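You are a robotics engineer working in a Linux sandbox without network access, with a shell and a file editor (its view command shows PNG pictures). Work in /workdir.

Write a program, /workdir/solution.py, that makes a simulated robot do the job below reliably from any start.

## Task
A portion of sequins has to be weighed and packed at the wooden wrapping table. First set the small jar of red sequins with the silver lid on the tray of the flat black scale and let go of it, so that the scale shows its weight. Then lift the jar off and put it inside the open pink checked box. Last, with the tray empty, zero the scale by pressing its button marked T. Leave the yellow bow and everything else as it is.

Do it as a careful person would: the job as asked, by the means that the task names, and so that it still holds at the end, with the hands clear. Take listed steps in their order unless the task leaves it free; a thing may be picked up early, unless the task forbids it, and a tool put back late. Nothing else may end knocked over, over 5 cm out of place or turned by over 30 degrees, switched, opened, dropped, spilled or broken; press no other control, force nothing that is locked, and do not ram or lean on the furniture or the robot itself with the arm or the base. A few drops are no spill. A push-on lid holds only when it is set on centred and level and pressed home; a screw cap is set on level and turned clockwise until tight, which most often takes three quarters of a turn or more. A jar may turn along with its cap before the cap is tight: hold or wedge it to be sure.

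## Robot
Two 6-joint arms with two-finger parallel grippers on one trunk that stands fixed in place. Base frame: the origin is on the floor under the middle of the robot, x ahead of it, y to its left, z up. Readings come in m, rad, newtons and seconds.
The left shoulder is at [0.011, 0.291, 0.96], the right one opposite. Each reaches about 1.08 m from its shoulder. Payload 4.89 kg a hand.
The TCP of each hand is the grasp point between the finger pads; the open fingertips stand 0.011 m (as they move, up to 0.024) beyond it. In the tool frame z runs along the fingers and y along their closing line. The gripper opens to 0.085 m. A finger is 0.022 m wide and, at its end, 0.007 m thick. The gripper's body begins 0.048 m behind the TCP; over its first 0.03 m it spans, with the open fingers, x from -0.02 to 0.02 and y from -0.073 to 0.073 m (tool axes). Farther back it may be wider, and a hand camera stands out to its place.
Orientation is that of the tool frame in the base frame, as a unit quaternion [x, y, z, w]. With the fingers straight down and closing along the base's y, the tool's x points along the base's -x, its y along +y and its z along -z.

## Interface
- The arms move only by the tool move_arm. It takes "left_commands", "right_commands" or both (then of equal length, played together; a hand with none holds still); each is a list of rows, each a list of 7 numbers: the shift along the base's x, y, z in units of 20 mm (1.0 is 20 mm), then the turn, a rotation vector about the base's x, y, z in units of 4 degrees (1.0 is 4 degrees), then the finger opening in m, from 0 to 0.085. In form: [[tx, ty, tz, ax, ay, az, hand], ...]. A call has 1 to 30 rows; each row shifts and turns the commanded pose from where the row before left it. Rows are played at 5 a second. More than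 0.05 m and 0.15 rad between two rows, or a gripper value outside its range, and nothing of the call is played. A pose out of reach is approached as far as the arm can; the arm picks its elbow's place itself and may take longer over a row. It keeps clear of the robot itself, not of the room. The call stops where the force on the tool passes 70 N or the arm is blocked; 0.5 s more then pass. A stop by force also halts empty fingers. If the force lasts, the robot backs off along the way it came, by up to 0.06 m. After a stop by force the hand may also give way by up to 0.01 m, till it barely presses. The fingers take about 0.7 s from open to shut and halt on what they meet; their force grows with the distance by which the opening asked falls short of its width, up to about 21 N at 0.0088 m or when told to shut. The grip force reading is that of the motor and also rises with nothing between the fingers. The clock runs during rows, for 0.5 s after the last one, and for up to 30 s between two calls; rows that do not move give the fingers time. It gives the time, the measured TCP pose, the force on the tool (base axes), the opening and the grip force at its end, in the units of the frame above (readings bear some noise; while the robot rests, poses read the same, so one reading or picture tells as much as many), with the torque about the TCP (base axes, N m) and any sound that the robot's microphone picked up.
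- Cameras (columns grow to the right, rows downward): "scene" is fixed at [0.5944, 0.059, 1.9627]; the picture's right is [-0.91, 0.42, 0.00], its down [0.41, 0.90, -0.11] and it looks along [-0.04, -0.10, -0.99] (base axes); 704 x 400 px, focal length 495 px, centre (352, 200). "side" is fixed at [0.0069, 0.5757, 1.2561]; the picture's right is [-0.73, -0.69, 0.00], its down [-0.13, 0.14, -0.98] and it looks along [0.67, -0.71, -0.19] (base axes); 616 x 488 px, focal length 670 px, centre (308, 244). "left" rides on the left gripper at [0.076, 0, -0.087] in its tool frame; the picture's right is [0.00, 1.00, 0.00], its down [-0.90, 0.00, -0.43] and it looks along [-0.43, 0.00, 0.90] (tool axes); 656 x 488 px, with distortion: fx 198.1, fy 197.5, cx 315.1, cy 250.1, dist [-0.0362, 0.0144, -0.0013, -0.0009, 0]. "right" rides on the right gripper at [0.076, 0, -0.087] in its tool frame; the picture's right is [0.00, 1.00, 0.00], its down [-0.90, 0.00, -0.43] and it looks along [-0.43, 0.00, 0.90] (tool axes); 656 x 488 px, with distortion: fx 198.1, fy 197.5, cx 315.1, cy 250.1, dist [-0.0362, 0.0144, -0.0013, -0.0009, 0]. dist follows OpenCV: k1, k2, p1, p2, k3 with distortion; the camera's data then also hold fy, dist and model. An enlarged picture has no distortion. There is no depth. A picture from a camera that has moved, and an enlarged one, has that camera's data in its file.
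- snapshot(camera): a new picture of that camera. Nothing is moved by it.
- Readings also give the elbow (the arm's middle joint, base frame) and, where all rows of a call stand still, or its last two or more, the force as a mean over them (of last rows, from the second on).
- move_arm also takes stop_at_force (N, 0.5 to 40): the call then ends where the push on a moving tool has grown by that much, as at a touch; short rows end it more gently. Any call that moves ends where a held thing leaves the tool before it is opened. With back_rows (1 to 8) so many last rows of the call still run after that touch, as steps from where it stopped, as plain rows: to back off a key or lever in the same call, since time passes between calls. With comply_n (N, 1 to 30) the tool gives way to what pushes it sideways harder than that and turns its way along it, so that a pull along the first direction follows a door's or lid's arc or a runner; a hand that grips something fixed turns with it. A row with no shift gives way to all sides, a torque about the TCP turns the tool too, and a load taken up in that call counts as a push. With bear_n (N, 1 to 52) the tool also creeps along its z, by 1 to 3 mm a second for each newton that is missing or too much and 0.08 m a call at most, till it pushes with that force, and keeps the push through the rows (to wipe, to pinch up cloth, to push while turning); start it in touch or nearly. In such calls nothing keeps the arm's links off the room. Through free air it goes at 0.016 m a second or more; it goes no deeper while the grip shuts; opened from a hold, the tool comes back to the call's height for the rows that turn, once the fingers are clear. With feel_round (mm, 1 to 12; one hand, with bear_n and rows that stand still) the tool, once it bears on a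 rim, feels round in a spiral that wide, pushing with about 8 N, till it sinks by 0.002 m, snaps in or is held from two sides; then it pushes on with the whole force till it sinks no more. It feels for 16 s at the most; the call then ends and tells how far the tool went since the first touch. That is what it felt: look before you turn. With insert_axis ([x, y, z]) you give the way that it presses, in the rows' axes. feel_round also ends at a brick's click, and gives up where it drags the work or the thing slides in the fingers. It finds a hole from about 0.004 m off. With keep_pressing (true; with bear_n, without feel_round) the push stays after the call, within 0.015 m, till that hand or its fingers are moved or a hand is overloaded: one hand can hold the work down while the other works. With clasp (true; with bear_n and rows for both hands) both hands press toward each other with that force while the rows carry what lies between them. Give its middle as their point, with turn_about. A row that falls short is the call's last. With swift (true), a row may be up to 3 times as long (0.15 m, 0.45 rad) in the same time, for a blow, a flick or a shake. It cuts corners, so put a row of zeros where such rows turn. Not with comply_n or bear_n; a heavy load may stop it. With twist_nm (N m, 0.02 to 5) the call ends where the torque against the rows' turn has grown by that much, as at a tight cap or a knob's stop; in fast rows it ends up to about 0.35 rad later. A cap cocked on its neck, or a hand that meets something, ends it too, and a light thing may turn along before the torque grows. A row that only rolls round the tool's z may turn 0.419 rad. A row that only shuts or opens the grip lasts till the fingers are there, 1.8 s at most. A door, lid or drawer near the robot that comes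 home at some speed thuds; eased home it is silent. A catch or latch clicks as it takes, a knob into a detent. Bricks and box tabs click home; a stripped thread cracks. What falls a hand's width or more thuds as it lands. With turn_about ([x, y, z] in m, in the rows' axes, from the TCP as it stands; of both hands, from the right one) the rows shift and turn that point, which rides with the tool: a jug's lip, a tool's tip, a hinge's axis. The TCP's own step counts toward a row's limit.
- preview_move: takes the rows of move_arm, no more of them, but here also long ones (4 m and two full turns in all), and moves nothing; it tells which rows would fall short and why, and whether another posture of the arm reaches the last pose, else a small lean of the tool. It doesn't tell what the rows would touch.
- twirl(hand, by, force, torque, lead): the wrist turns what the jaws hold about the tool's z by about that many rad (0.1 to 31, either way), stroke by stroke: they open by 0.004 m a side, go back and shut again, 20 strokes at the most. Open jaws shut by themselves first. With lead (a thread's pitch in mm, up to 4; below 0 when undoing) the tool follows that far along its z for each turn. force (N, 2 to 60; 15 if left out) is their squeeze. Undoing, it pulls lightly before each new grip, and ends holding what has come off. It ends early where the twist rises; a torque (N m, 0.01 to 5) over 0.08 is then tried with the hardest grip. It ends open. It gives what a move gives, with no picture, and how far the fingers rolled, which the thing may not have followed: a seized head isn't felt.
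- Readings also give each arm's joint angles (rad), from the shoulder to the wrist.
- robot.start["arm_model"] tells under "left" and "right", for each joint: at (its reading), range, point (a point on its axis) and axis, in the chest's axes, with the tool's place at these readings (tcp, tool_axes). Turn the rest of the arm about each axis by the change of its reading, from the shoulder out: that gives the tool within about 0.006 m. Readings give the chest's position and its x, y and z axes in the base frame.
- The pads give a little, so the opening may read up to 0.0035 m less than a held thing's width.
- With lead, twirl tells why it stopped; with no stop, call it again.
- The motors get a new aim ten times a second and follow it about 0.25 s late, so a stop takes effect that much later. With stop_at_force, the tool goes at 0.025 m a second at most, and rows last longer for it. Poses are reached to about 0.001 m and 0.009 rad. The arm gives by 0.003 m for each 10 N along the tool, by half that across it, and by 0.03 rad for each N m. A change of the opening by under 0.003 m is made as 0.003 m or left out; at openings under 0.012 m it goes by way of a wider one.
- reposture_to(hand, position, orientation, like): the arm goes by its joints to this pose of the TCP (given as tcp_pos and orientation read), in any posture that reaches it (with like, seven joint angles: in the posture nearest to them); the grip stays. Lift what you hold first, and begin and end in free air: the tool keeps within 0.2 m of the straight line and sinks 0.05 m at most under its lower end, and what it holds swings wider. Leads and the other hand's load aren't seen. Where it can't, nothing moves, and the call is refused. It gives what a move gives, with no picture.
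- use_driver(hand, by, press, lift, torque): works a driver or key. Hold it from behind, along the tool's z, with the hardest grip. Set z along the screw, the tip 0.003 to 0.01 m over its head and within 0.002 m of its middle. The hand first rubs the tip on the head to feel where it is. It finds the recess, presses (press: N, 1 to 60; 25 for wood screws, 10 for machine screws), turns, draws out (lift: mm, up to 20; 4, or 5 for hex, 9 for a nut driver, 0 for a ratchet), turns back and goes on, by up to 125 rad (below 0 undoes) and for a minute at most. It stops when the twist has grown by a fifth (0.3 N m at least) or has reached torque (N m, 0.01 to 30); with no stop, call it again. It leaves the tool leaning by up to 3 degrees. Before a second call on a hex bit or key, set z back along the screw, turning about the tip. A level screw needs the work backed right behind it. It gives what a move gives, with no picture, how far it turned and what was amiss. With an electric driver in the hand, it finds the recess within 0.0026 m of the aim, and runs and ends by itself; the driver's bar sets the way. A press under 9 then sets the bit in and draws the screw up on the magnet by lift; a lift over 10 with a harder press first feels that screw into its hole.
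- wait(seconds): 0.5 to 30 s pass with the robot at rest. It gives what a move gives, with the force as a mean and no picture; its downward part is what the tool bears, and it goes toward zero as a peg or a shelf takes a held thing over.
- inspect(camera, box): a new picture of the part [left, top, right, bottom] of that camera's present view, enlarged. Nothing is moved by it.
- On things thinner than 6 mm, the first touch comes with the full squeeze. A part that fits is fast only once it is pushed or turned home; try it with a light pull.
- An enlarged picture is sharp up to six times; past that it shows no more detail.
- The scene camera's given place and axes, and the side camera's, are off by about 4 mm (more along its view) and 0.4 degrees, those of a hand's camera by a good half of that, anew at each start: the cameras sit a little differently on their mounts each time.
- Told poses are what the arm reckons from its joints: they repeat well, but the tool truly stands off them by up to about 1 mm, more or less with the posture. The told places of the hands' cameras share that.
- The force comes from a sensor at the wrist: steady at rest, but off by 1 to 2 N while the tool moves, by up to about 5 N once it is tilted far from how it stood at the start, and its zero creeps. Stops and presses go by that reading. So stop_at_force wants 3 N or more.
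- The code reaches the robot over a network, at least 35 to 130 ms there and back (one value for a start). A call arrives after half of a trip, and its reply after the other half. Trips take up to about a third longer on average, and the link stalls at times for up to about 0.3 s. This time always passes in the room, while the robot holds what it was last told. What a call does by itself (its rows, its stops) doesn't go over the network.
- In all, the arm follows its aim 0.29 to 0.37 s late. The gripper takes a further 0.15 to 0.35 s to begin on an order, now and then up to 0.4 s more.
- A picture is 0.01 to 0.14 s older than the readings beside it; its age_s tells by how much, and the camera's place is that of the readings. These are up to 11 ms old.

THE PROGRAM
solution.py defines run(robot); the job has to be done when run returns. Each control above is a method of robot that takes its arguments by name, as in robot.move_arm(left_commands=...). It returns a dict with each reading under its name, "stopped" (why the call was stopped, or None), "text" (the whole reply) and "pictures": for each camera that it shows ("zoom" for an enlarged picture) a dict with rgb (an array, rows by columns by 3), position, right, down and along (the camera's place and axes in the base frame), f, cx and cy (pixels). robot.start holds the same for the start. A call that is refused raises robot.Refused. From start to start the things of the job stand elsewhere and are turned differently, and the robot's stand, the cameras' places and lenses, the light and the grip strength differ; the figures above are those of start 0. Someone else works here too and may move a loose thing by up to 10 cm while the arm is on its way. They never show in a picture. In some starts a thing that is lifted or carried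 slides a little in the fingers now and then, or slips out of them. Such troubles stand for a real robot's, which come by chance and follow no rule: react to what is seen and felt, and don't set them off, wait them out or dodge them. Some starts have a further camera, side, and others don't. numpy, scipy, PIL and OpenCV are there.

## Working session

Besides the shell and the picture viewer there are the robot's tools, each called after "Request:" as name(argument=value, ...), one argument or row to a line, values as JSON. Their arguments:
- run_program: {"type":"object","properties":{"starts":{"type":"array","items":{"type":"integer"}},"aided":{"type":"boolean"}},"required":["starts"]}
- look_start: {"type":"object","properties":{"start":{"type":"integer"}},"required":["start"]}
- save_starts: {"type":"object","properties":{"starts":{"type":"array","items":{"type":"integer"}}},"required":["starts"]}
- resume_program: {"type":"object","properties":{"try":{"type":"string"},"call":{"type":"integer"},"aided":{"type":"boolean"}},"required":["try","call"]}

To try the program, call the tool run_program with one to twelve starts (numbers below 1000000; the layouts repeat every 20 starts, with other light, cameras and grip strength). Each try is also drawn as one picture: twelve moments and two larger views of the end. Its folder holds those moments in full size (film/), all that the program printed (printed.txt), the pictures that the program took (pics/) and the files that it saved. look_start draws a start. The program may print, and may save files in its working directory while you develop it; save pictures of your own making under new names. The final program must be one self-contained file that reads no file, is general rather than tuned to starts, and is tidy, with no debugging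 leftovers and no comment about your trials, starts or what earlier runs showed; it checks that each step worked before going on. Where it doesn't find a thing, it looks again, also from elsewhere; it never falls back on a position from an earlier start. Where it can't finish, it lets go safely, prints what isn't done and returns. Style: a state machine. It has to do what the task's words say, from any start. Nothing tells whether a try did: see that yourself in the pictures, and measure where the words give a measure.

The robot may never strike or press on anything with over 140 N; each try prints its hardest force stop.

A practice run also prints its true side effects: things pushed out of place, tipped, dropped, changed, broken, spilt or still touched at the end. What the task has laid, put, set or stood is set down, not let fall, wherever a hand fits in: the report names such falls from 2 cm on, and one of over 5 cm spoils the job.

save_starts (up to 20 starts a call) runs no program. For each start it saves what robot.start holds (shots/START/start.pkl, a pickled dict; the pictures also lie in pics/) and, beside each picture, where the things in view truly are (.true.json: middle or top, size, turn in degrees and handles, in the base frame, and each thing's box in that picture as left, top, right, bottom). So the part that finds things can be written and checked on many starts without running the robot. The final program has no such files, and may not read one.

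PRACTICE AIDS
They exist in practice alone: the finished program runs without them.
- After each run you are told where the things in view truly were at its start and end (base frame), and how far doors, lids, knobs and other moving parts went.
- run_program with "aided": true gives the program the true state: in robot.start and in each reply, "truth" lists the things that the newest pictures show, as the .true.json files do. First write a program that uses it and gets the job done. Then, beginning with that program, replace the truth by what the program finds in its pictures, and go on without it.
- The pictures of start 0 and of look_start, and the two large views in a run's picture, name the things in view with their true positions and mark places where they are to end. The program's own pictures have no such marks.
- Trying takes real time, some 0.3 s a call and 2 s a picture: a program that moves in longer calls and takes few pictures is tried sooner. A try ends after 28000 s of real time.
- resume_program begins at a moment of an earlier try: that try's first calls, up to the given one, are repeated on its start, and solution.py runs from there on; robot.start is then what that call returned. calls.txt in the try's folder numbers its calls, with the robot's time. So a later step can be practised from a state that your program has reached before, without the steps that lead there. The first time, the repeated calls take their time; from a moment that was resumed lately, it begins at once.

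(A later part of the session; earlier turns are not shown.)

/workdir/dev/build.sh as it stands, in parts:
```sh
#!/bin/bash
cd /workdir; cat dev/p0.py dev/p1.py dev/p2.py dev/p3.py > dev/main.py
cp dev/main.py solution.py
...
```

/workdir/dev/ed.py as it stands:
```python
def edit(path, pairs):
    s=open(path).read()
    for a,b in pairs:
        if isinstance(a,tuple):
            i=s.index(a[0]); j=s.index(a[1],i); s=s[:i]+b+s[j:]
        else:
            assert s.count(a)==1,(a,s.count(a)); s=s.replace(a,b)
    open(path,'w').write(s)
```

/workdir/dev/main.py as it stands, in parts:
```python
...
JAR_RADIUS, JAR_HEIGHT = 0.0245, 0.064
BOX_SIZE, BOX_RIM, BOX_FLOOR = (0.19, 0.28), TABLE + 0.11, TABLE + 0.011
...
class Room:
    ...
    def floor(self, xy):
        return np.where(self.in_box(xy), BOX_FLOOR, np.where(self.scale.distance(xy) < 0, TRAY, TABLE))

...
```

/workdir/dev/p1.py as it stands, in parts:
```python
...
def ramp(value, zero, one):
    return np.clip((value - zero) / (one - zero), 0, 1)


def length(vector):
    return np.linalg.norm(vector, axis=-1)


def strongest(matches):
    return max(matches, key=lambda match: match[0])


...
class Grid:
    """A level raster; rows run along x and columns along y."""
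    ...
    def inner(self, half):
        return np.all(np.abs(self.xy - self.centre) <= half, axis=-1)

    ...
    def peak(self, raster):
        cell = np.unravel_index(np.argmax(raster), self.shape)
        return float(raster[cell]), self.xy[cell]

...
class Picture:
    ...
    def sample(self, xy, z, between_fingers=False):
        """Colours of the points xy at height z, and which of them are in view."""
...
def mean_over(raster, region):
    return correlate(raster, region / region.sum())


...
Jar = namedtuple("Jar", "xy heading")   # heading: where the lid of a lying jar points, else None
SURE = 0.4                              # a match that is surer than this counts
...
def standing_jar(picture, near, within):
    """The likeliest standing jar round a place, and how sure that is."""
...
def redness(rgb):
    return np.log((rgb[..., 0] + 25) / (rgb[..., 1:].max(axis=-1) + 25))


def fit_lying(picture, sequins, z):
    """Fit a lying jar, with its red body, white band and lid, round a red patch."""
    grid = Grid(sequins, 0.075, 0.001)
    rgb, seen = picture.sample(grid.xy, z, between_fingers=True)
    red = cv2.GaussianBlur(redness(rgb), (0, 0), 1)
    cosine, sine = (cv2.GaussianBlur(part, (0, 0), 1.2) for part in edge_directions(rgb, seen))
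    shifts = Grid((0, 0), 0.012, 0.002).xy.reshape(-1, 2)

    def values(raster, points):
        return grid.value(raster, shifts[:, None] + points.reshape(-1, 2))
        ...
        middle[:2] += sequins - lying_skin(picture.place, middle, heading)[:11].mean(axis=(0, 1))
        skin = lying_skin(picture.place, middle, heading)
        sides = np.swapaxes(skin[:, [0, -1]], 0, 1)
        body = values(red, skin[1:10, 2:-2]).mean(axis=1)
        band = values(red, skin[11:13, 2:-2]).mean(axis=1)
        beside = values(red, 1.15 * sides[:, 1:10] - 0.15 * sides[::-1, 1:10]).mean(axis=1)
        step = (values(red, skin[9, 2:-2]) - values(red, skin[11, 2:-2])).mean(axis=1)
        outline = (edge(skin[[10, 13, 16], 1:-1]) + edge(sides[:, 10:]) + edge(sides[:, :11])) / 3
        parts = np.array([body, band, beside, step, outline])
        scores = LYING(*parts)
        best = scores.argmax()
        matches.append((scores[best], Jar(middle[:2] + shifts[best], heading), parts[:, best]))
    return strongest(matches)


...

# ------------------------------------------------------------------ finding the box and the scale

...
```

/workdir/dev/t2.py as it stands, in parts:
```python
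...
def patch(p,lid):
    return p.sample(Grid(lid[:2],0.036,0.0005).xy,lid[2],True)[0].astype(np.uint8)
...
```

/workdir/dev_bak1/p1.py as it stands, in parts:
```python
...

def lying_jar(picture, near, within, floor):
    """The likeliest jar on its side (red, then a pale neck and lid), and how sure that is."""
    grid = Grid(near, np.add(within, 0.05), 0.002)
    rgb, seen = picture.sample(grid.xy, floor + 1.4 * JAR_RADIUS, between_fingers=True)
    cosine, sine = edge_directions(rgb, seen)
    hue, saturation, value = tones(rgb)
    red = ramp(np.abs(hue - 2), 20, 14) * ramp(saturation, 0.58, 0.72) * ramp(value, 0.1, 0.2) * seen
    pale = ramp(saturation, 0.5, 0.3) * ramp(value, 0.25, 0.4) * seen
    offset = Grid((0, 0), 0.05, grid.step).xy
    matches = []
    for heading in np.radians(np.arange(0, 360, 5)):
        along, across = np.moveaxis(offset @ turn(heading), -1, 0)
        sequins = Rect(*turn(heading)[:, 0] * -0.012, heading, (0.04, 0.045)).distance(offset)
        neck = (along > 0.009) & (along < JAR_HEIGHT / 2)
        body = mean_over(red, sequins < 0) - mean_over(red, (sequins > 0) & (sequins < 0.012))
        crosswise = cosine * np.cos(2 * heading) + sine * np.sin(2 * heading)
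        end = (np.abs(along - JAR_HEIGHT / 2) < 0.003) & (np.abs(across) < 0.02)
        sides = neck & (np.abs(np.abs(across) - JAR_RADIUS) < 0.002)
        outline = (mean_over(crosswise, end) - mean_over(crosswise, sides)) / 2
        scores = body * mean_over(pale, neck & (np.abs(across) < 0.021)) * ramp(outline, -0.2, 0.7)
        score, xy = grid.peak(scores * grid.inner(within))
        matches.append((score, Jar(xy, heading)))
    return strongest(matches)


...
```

```bash
cd /workdir; python3 - <<'E'
import sys; sys.path.insert(0,'dev')
from ed import edit
edit('dev/p1.py',[
(('        parts = np.array([body','# ------------------------------------------------------------------ finding the box'),'''        scores = ramp(body - beside, 0.1, 0.3) * ramp(band, 0.35, 0.1) * ramp(step, 0.1, 0.5) * 2.2 * outline
        matches.append((scores.max(), Jar(middle[:2] + shifts[scores.argmax()], heading)))
    return strongest(matches)


def red_patches(picture, near, within):
    """Up to three red places of about the jar's size."""
    grid = Grid(near, np.add(within, 0.05), 0.003)
    rgb, seen = picture.sample(grid.xy, BOX_FLOOR + JAR_RADIUS, between_fingers=True)
    red = np.clip(redness(rgb), 0.3, 1.0) * seen
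    radius = length(Grid((0, 0), 0.04, grid.step).xy)
    scores = mean_over(red, radius < 0.018) - mean_over(red, (radius > 0.028) & (radius < 0.04))
    scores *= grid.inner(within)
    for _ in range(3):
        score, xy = grid.peak(scores)
        if score > 0.15:
            yield xy
        scores[length(grid.xy - xy) < 0.035] = 0


def find_jar(picture, room, near, within):
    """The jar round a place, standing or lying, or None."""
    matches = [standing_jar(picture, near, within)]
    if matches[0][0] < 0.7:
        matches += [lying_jar(picture, xy, room.floor(xy) + JAR_RADIUS)
                    for xy in red_patches(picture, near, within)]
    sure, jar = strongest(matches)
    return jar if sure > SURE else None


'''),
('def fit_lying(','def lying_jar('),
('"""Fit a lying jar, with its red body, white band and lid, round a red patch."""','"""The best fit of a lying jar (red body, white band, lid) at a red patch, and how sure it is."""'),
])
E
f() { awk "/TIP at/{n++} n>=$2" runs/009_start$1/trace.txt | grep -v -E 'best_lid|standing_jar|lying_jar|== decide|bare_|refine' | sed -e 's/np.float64//g; s/array//g; s/Jar(xy=//; s/slide 0.000//; s/; the c.*//; s/stopped in row/STOP/; s/the force on the tool changed.*/force/' | cut -c1-210; }; f 21 2 | grep -A7 '== grasp' | head -18; echo; f 23 2 | sed -n 8,48p
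```

```text
== grasp jar ([ 0.641, -0.324]), heading=(2.443460952792061))  
   #141 move t=313.0 r n=1 p=[0.6408, -0.3251, 0.9701] op=0.085 F=[0.7, 1.8, -1.4] ([0.639, -0.33, 0.914], 90)  
   #142 move t=316.1 r n=12 p=[0.641, -0.3238, 0.9198] op=0.085 F=[0.0, 1.6, -1.2] ([0.639, -0.33, 0.914], 90)  
   #143 move t=318.5 r n=2 p=[0.6414, -0.3237, 0.9202] op=0.0784 F=[0.0, 1.6, 1.4] ([0.637, -0.329, 0.914], 90)  
== withdraw jar ([ 0.641, -0.324]), heading=(2.443460952792061))  
   #144 move t=320.1 r n=2 p=[0.6414, -0.3237, 0.9202] op=0.085 F=[0.0, 1.5, -1.3] ([0.637, -0.329, 0.914], 90)  
   #145 move t=321.8 r n=5 p=[0.6406, -0.3235, 1.0178] op=0.085 F=[0.4, 1.8, -2.2] ([0.637, -0.329, 0.914], 90)  
== approach jar ([ 0.637, -0.322]), heading=(2.443460952792061))  Plan(cost=(8.806021444917295), hand='right', grip=([ 0.637, -0.322,  0.92 ,  0.873,  0.593]), goal=([ 0.769, -0.15 ,  0.909,  1.571,  0.593]))
--
== grasp jar ([ 0.637, -0.322]), heading=(2.443460952792061))  
   #175 move t=400.4 r n=2 p=[0.6373, -0.3218, 0.97] op=0.085 F=[0.6, 1.7, -1.7] ([0.637, -0.329, 0.914], 90)  
   #176 move t=403.6 r n=12 p=[0.6373, -0.3219, 0.919] op=0.085 F=[0.7, 1.3, -1.4] ([0.636, -0.327, 0.914], 90)  
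   #177 move t=405.8 r n=2 p=[0.6377, -0.3217, 0.9196] op=0.0796 F=[0.7, 1.8, -1.0] ([0.634, -0.326, 0.914], 90)  
== withdraw jar ([ 0.637, -0.322]), heading=(2.443460952792061))  
   #178 move t=407.3 r n=2 p=[0.6377, -0.3216, 0.9196] op=0.085 F=[0.4, 1.6, -1.3] ([0.634, -0.325, 0.914], 90)  
   #179 move t=409.1 r n=5 p=[0.6371, -0.3216, 1.0171] op=0.085 F=[0.6, 1.5, -1.6] ([0.634, -0.325, 0.914], 90)  
== approach jar ([ 0.634, -0.326]), heading=(2.9670597283903604))  Plan(cost=(10.692342719763527), hand='right', grip=([ 0.634, -0.326,  0.92 ,  1.396,  0.419]), goal=([ 0.769, -0.15 ,  0.909,  1.571,  0.419]))
--

== withdraw jar ([0.741, 0.208]), heading=None)  
   #80 move t=133.8 l n=2 p=[0.6733, -0.1794, 1.0497] op=0.0847 F=[-0.4, 0.3, -0.1] ([0.729, -0.227, 0.914], 90)  
   #81 move t=134.6 l n=1 p=[0.6733, -0.1794, 1.0497] op=0.0847 F=[-0.5, 0.3, -0.2] ([0.729, -0.227, 0.914], 90)  
   #83 move t=142.2 l n=20 p=[0.3993, 0.4606, 1.1606] op=0.0847 F=[-0.1, 0.0, -0.1] ([0.729, -0.227, 0.914], 90)  
== approach jar ([ 0.733, -0.225]), heading=(3.141592653589793))  Plan(cost=(8.551764456188788), hand='right', grip=([ 0.733, -0.225,  0.92 ,  1.571,  0.419]), goal=([ 0.692, -0.4  ,  0.909,  1.571,  0.419]))
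   #84 move t=146.4 r n=17 p=[0.7329, -0.2266, 1.009] op=0.0852 F=[0.4, -0.2, 0.5] ([0.729, -0.227, 0.914], 90)  
== approach jar ([ 0.727, -0.229]), heading=(3.141592653589793))  Plan(cost=(8.465321463102578), hand='right', grip=([ 0.727, -0.229,  0.92 ,  1.571,  0.593]), goal=([ 0.642, -0.4  ,  0.909,  2.094,  0.593]))
   #86 move t=150.6 r n=7 p=[0.7275, -0.2294, 1.0103] op=0.0852 F=[-0.1, 1.1, 0.6] ([0.729, -0.227, 0.914], 90)  
   #88 move t=153.9 r n=1 p=[0.7272, -0.2267, 1.0103] op=0.0852 F=[0.6, 0.0, 0.4] ([0.729, -0.227, 0.914], 90)  
== grasp jar ([ 0.727, -0.225]), heading=(3.141592653589793))  
   #90 move t=157.2 r n=2 p=[0.7276, -0.2261, 0.9695] op=0.0852 F=[0.1, 0.1, 0.9] ([0.729, -0.227, 0.914], 90)  
   #91 move t=160.3 r n=12 p=[0.7275, -0.2249, 0.9206] op=0.0852 F=[0.1, 0.5, 0.4] ([0.729, -0.227, 0.914], 90)  
   #92 move t=162.5 r n=2 p=[0.7276, -0.2246, 0.921] op=0.0643 F=[0.5, 0.0, 3.2] ([0.728, -0.227, 0.914], 90)  
== carry jar ([ 0.727, -0.225]), heading=(3.141592653589793))  
       route to [ 0.642 -0.4    0.934  2.094  0.593] zmax 1.082 n=19 strain 0.0
   #93 move t=164.6 r n=7 p=[0.727, -0.2247, 1.082] op=0.0643 F=[0.5, 0.6, -0.7] ([0.727, -0.227, 1.075], 90)  
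   #96 move t=168.3 r n=14 p=[0.6872, -0.3309, 0.9961] op=0.0643 F=[0.0, 0.6, 0.5] ([0.688, -0.333, 0.989], 90)  
   #99 move t=169.8 r n=3 p=[0.6685, -0.3612, 0.9693] op=0.0643 F=[0.6, 0.7, 0.3] ([0.669, -0.363, 0.962], 90)  
   #101 move t=171.3 r n=4 p=[0.6498, -0.3905, 0.9346] op=0.0643 F=[0.5, 0.8, 0.8] ([0.651, -0.392, 0.927], 90)  
   #103 move t=172.3 r n=1 p=[0.6409, -0.3995, 0.9338] op=0.0643 F=[0.1, 0.1, 0.0] ([0.642, -0.401, 0.927], 90)  
== set_down jar ([ 0.727, -0.225]), heading=(3.141592653589793))  
   #106 move t=174.5 r n=7 p=[0.6427, -0.3998, 0.9105] op=0.0643 F=[0.4, 0.6, 1.9] ([0.644, -0.402, 0.903], 90)  STOP 7 (right hand): force
== withdraw jar ([ 0.727, -0.225]), heading=(3.141592653589793))  
   #108 move t=176.0 r n=2 p=[0.6427, -0.3998, 0.9106] op=0.0852 F=[-0.1, 0.1, 1.3] ([0.643, -0.401, 0.903], 90)  
   #109 move t=177.7 r n=5 p=[0.6424, -0.3999, 1.0071] op=0.0852 F=[0.6, 0.3, 0.8] ([0.643, -0.401, 0.903], 90)  
== search jar ([ 0.727, -0.225]), heading=(3.141592653589793))  
   #111 move t=184.5 r n=21 p=[0.3993, -0.4591, 1.1598] op=0.0852 F=[0.6, 0.3, -0.1] ([0.643, -0.401, 0.903], 90)  
== approach jar ([ 0.649, -0.402]), heading=(3.6651914291880923))  Plan(cost=(6.162560633167241), hand='right', grip=([ 0.649, -0.402,  0.909, -1.047,  0.   ]), goal=([ 0.642, -0.4  ,  0.909, -1.047,  0.   ]))
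   #113 move t=194.2 r n=12 p=[0.6491, -0.4027, 0.9985] op=0.0852 F=[0.2, 0.5, 0.4] ([0.643, -0.401, 0.903], 90)  
== approach jar ([ 0.641, -0.4  ]), heading=(3.6651914291880923))  Plan(cost=(6.008443880676063), hand='right', grip=([ 0.641, -0.4  ,  0.909, -1.047,  0.   ]), goal=([ 0.642, -0.4  ,  0.909, -1.047,  0.   ]))
   #115 move t=197.3 r n=1 p=[0.6407, -0.4002, 0.9993] op=0.0852 F=[0.4, 0.0, 0.1] ([0.643, -0.401, 0.903], 90)  
   #117 move t=200.4 r n=1 p=[0.6409, -0.4001, 0.9988] op=0.0852 F=[0.5, 0.5, 0.0] ([0.643, -0.401, 0.903], 90)  
== grasp jar ([ 0.641, -0.4  ]), heading=(3.5779249665883754))  
   #119 move t=203.9 r n=1 p=[0.6412, -0.3998, 0.9593] op=0.0852 F=[0.0, 0.3, 0.3] ([0.643, -0.401, 0.903], 90)  
   #120 move t=206.9 r n=12 p=[0.6411, -0.4002, 0.9087] op=0.0852 F=[-0.2, 0.1, 1.1] ([0.643, -0.401, 0.903], 90)  
   #121 move t=209.2 r n=2 p=[0.641, -0.4002, 0.909] op=0.0643 F=[-0.3, 0.4, 0.9] ([0.642, -0.402, 0.903], 90)  
== carry jar ([ 0.641, -0.4  ]), heading=(3.5779249665883754))  
== set_down jar ([ 0.641, -0.4  ]), heading=(3.5779249665883754))  
   #122 move t=210.2 r n=2 p=[0.641, -0.4002, 0.909] op=0.0643 F=[0.6, 0.3, 0.9] ([0.642, -0.402, 0.903], 90)  STOP 2 (right hand): force
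== withdraw jar ([ 0.641, -0.4  ]), heading=(3.5779249665883754))  
   #124 move t=211.7 r n=2 p=[0.641, -0.4002, 0.909] op=0.0847 F=[0.3, 0.4, 0.5] ([0.642, -0.402, 0.903], 90)  
```

```bash
cd /workdir; cat > dev/tr.sh <<'E'
#!/bin/bash
# tr.sh run from-pattern nth lines [keep]
awk "/$2/{n++} n>=$3" runs/$1/trace.txt | grep -v -E "${5:-best_lid|standing_jar|lying_jar|== decide|bare_|refine}" | sed -e 's/np.float64//g; s/array//g; s/ jar Jar(xy=[^)]*), heading=[^ ]*//; s/slide 0.000//; s/; the c.*//; s/stopped in row/STOP/; s/the force on the tool changed.*/force/; s/ move t=/ t=/' | cut -c1-200 | head -$4
E
chmod +x dev/tr.sh; dev/tr.sh 009_start25 'TIP at' 2 52 'standing_jar|lying_jar|== decide|bare_|refine'
```

```text
   TIP at [ 0.554 -0.242  1.065  0.344 -0.45 ]
   #93 t=149.9 l n=24 p=[0.5533, -0.2418, 1.0656] op=0.0464 F=[-0.3, 1.5, 0.6] ([0.579, -0.233, 1.045], 49)  
   #94 t=151.6 l n=2 p=[0.5534, -0.2418, 1.0655] op=0.0851 F=[-0.4, 1.3, 1.7] ([0.568, -0.223, 0.921], 18) thud 
   #95 t=152.6 l n=1 p=[0.5546, -0.2421, 1.0694] op=0.0851 F=[-0.5, 0.8, 0.8] ([0.568, -0.223, 0.921], 18)  
   #96 t=154.5 l n=5 p=[0.5538, -0.2429, 1.0704] op=0.0851 F=[0.2, -0.3, 0.0] ([0.568, -0.223, 0.921], 18)  
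   #98 t=156.7 l n=6 p=[0.5543, -0.2417, 1.0494] op=0.0851 F=[-0.6, 0.1, -0.1] ([0.568, -0.223, 0.921], 18)  
== withdraw  
   #99 t=157.8 l n=2 p=[0.5543, -0.2418, 1.0495] op=0.0851 F=[-0.1, -0.1, -0.2] ([0.568, -0.223, 0.921], 18)  
   #100 t=158.8 l n=1 p=[0.5543, -0.2418, 1.0495] op=0.0851 F=[-0.2, 0.5, -0.2] ([0.568, -0.223, 0.921], 18)  
   #102 t=164.7 l n=21 p=[0.4002, 0.4587, 1.1596] op=0.0851 F=[0.3, -0.1, 0.2] ([0.568, -0.223, 0.921], 18)  
== approach  Plan(cost=(2.491666966816262), hand='right', grip=([ 0.561, -0.221,  0.928, -0.524,  0.209]), goal=([ 0.651, -0.278,  0.928,  0.524,  0.209]))
   #103 t=167.7 r n=11 p=[0.5605, -0.2206, 1.0178] op=0.0851 F=[0.2, 0.3, 0.7] ([0.568, -0.223, 0.921], 18)  
   #105 t=169.5 r n=2 p=[0.5575, -0.2158, 0.9779] op=0.0851 F=[-0.3, -0.2, 1.1] ([0.568, -0.223, 0.921], 18)  
== grasp  
   #107 t=171.4 r n=1 p=[0.5582, -0.2161, 0.978] op=0.0851 F=[-0.1, -0.4, 1.2] ([0.568, -0.223, 0.921], 18)  
   #108 t=174.6 r n=12 p=[0.5583, -0.2162, 0.9276] op=0.0851 F=[-0.4, 0.1, 0.8] ([0.568, -0.223, 0.921], 18)  
       best_lid 0.31 [ 0.556 -0.215  0.953]
   #110 t=177.1 r n=2 p=[0.5583, -0.2162, 0.9278] op=0.0469 F=[-0.5, 0.2, 1.1] ([0.568, -0.222, 0.921], 18)  
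       best_lid 0.20 [ 0.556 -0.215  0.945]
== carry  
       route to [ 0.651 -0.278  1.077  0.524  0.208] zmax 1.077 n=13 strain 0.0
   #112 t=179.3 r n=6 p=[0.5579, -0.2166, 1.0775] op=0.0464 F=[-0.4, 0.1, -0.3] ([0.566, -0.221, 1.04], 11)  
       best_lid 0.39 [ 0.566 -0.221  1.071]
== carry  
       route to [ 0.651 -0.278  1.077  0.524  0.208] zmax 1.077 n=13 strain 0.0
   #115 t=181.0 r n=1 p=[0.558, -0.2166, 1.0772] op=0.0464 F=[-0.4, -0.1, -0.4] ([0.566, -0.221, 1.04], 11)  
       best_lid 0.39 [ 0.566 -0.221  1.07 ]
   #118 t=184.8 r n=12 p=[0.6513, -0.2771, 1.0766] op=0.0464 F=[0.0, 0.4, -0.3] ([0.659, -0.273, 1.039], 11)  
       best_lid 0.37 [ 0.659 -0.271  1.068]
== set_down  
   #121 t=191.6 r n=30 p=[0.6518, -0.2775, 0.9646] op=0.0464 F=[0.3, 0.3, 2.3] ([0.66, -0.273, 0.927], 11)  STOP 28 (right hand): force
       best_lid 0.32 [ 0.66  -0.272  0.956]
   #123 t=194.0 r n=6 p=[0.6507, -0.2778, 1.0766] op=0.0464 F=[0.0, 0.2, 0.6] ([0.659, -0.274, 1.039], 12)  
== carry  
== set_down  
   #126 t=200.3 r n=30 p=[0.6509, -0.2772, 0.9701] op=0.0464 F=[0.6, 0.0, 2.5] ([0.658, -0.273, 0.928], 13)  STOP 27 (right hand): force
       best_lid 0.35 [ 0.659 -0.271  0.957]
   #128 t=202.8 r n=6 p=[0.6507, -0.2784, 1.0765] op=0.0464 F=[-0.4, 0.0, 0.2] ([0.658, -0.274, 1.034], 13)  
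== carry  
== set_down  
   #131 t=209.0 r n=30 p=[0.6508, -0.2783, 0.9699] op=0.0464 F=[-0.2, 0.0, 2.1] ([0.658, -0.274, 0.928], 13)  STOP 26 (right hand): force
       best_lid 0.38 [ 0.659 -0.272  0.957]
   #133 t=211.4 r n=6 p=[0.6509, -0.278, 1.0767] op=0.0464 F=[-0.3, 0.2, 0.3] ([0.658, -0.274, 1.034], 14)  
== carry  
== set_down  
   #136 t=217.7 r n=30 p=[0.6509, -0.2782, 0.9701] op=0.0464 F=[0.5, 0.4, 2.4] ([0.658, -0.274, 0.928], 13)  STOP 26 (right hand): force
       best_lid 0.35 [ 0.659 -0.272  0.957]
   #138 t=220.1 r n=6 p=[0.6504, -0.278, 1.0773] op=0.0464 F=[-0.2, 0.1, 0.0] ([0.658, -0.274, 1.035], 13)  
== carry  
== set_down  
   #141 t=226.4 r n=30 p=[0.651, -0.2779, 0.9699] op=0.0464 F=[-0.3, 0.5, 2.7] ([0.658, -0.274, 0.928], 13)  STOP 27 (right hand): force
       best_lid 0.36 [ 0.659 -0.272  0.957]
```

```bash
cd /workdir && wc -l dev/p*.py && cat dev/build.sh && cat dev/p0.py && cat dev/wrap.py
```

```text
   36 dev/p0.py
  460 dev/p1.py
  243 dev/p2.py
  452 dev/p3.py
 1191 total
#!/bin/bash
cd /workdir; cat dev/p0.py dev/p1.py dev/p2.py dev/p3.py > dev/main.py
cp dev/main.py solution.py
for x in "$@"; do cat dev/$x.py >> solution.py; done
python3 -c "import ast;ast.parse(open('solution.py').read())" && wc -l solution.py
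"""Weigh the jar of sequins, pack it in the pink box and zero the scale.

A hand's pose is (x, y, z, yaw, tilt): the TCP, the turn about the vertical, and the
lean about the fingers' closing line that raises the camera's side of the hand.
"""
from collections import Counter, namedtuple

import cv2
import numpy as np
from scipy.spatial.transform import Rotation

# Sizes of the table and of the things on it, in metres.
TABLE = 0.88
JAR_RADIUS, JAR_HEIGHT = 0.0245, 0.064
BOX_SIZE, BOX_RIM, BOX_FLOOR = (0.19, 0.28), TABLE + 0.11, TABLE + 0.011
SCALE_SIZE, TRAY, BUTTON_TOP = (0.22, 0.17), TABLE + 0.018, TABLE + 0.021
CLUTTER_TOP = TABLE + 0.1

# Parts of the scale, in its own axes.
TRAY_AT, TRAY_SIZE = (0.018, 0.0), (0.146, 0.14)
DISPLAY_AT, DISPLAY_SIZE = (-0.086, 0.0), (0.024, 0.06)
BUTTON_AT = (-0.086, -0.055)

# How the hands work.
OPEN, SHUT = 0.085, 0.0
SHUT_TIPS = 0.023           # reach of the shut fingertips beyond the TCP
STANDING_GRIP = 0.037       # height of the TCP over the foot of a standing jar
LYING_GRIP = 0.029          # and over the underside of a lying one
HOVER = 0.09                # height over a grip from which the jar is looked at
FLIGHT = BOX_RIM + 0.06     # height at which an empty hand passes over everything
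PARKED = {"left": np.array([0.4, 0.46, 1.16, 0, 0]), "right": np.array([0.4, -0.46, 1.16, 0, 0])}
LOOKOUTS = (("left", np.array([0.58, 0.0, 1.25, 0, -0.4])),
            ("right", np.array([0.62, -0.25, 1.17, 0, -0.4])),
            ("left", np.array([0.62, 0.2, 1.17, 0, -0.4])))




# ---- development wrapper ----
import pickle as _pickle, traceback as _tb, time as _time
_plain_run = run
_trace = []
def _say(*a): _trace.append(' '.join(str(x) for x in a))
np.set_printoptions(precision=3, suppress=True, linewidth=200)
class _Proxy:
    def __init__(self, robot):
        self._r = robot; self.start = robot.start; self.Refused = robot.Refused
        self.log = []; self.truth = {}; self._note('start', {}, robot.start)
    def _note(self, name, kw, r):
        e = {k: v for k, v in r.items() if k != 'pictures'}
        e['pictures'] = {c: dict(p, rgb=cv2.imencode('.png', p['rgb'])[1]) for c, p in r.get('pictures', {}).items()}
        for t in r.get('truth') or []:
            if t['name'] in ('sequin jar', 'bow box', 'postal scale tare button'):
                old = self.truth.get(t['name']); self.truth[t['name']] = t
                if old and t['name'] != 'sequin jar' and np.linalg.norm(np.subtract(old['centre'], t['centre'])) > 0.004:
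                    _say('   ## moved', t['name'], old['centre'], t['centre'])
        self.log.append((name, kw, e))
        if name in ('move_arm', 'wait'):
            h = 'right' if 'right_commands' in kw else 'left'
            j = self.truth.get('sequin jar', {})
            _say('   #%d %s t=%.1f %s n=%d p=%s op=%s F=%s %s %s %s' % (len(self.log) - 1, name[:4], r['time'], h[0], len(kw.get(h + '_commands', [])), r[h + '_tcp_pos'], r[h + '_opening'], r[h + '_ft_force'], (j.get('centre'), j.get('tilt')) if j else '', r.get('heard', ''), (r['stopped'] or '')[:90]))
    def __getattr__(self, name):
        def call(**kw):
            r = getattr(self._r, name)(**kw); self._note(name, kw, r); return r
        return call
def _spy(name, show):
    f = globals()[name]
    def g(*a, **k):
        r = f(*a, **k); t = show(r, a)
        if t: _say('      ', name, t)
        return r
    globals()[name] = g
_spy('standing_jar', lambda r, a: '%.2f %s' % (r[0], r[1].xy))
_spy('lying_jar', lambda r, a: '%.2f %s %.0f' % (r[0], r[1].xy, np.degrees(r[1].heading)))
_spy('best_lid', lambda r, a: a[2] != 0.008 and '%.2f %s' % r)
_spy('bare_share', lambda r, a: r > 0.07 and '%s %.2f hand=%s' % (a[0].name, r, a[1].on_hand))
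_spy('refine_block', lambda r, a: '%s %.3f %.3f %.1f' % (a[0].name, r.x, r.y, np.degrees(r.yaw)))
_spy('shows_weight', lambda r, a: str(r))
_spy('find_button', lambda r, a: str(r))
_spy('route', lambda r, a: 'to %s zmax %.3f n=%d strain %.1f' % (r[-1], r[:, 2].max(), len(r), a[0].strain(r).max()))
_states = []
def _state(name):
    f = getattr(Job, name)
    def g(self):
        _say('==', name, 'jar', self.jar, 'slide %.3f' % self.slide, self.plan if name == 'approach' else '')
        _states.append(name[:3] + ('*' if name == 'carry' and self.slide else '') + ('L' if name == 'approach' and self.jar.heading is not None else ''))
        return f(self)
    g.__name__ = name; setattr(Job, name, g)
for _n in 'survey search decide approach grasp carry set_down withdraw weigh tare finish'.split(): _state(_n)
def run(robot):
    p = _Proxy(robot)
    try:
        _plain_run(p)
    except Exception:
        _say(_tb.format_exc()); print(_tb.format_exc()[-600:])
    finally:
        print(' '.join(s for s in _states if s != 'dec'))
        open('trace.txt', 'w').write('\n'.join(_trace) + '\n')
        _pickle.dump(p.log, open('log.pkl', 'wb'))
```

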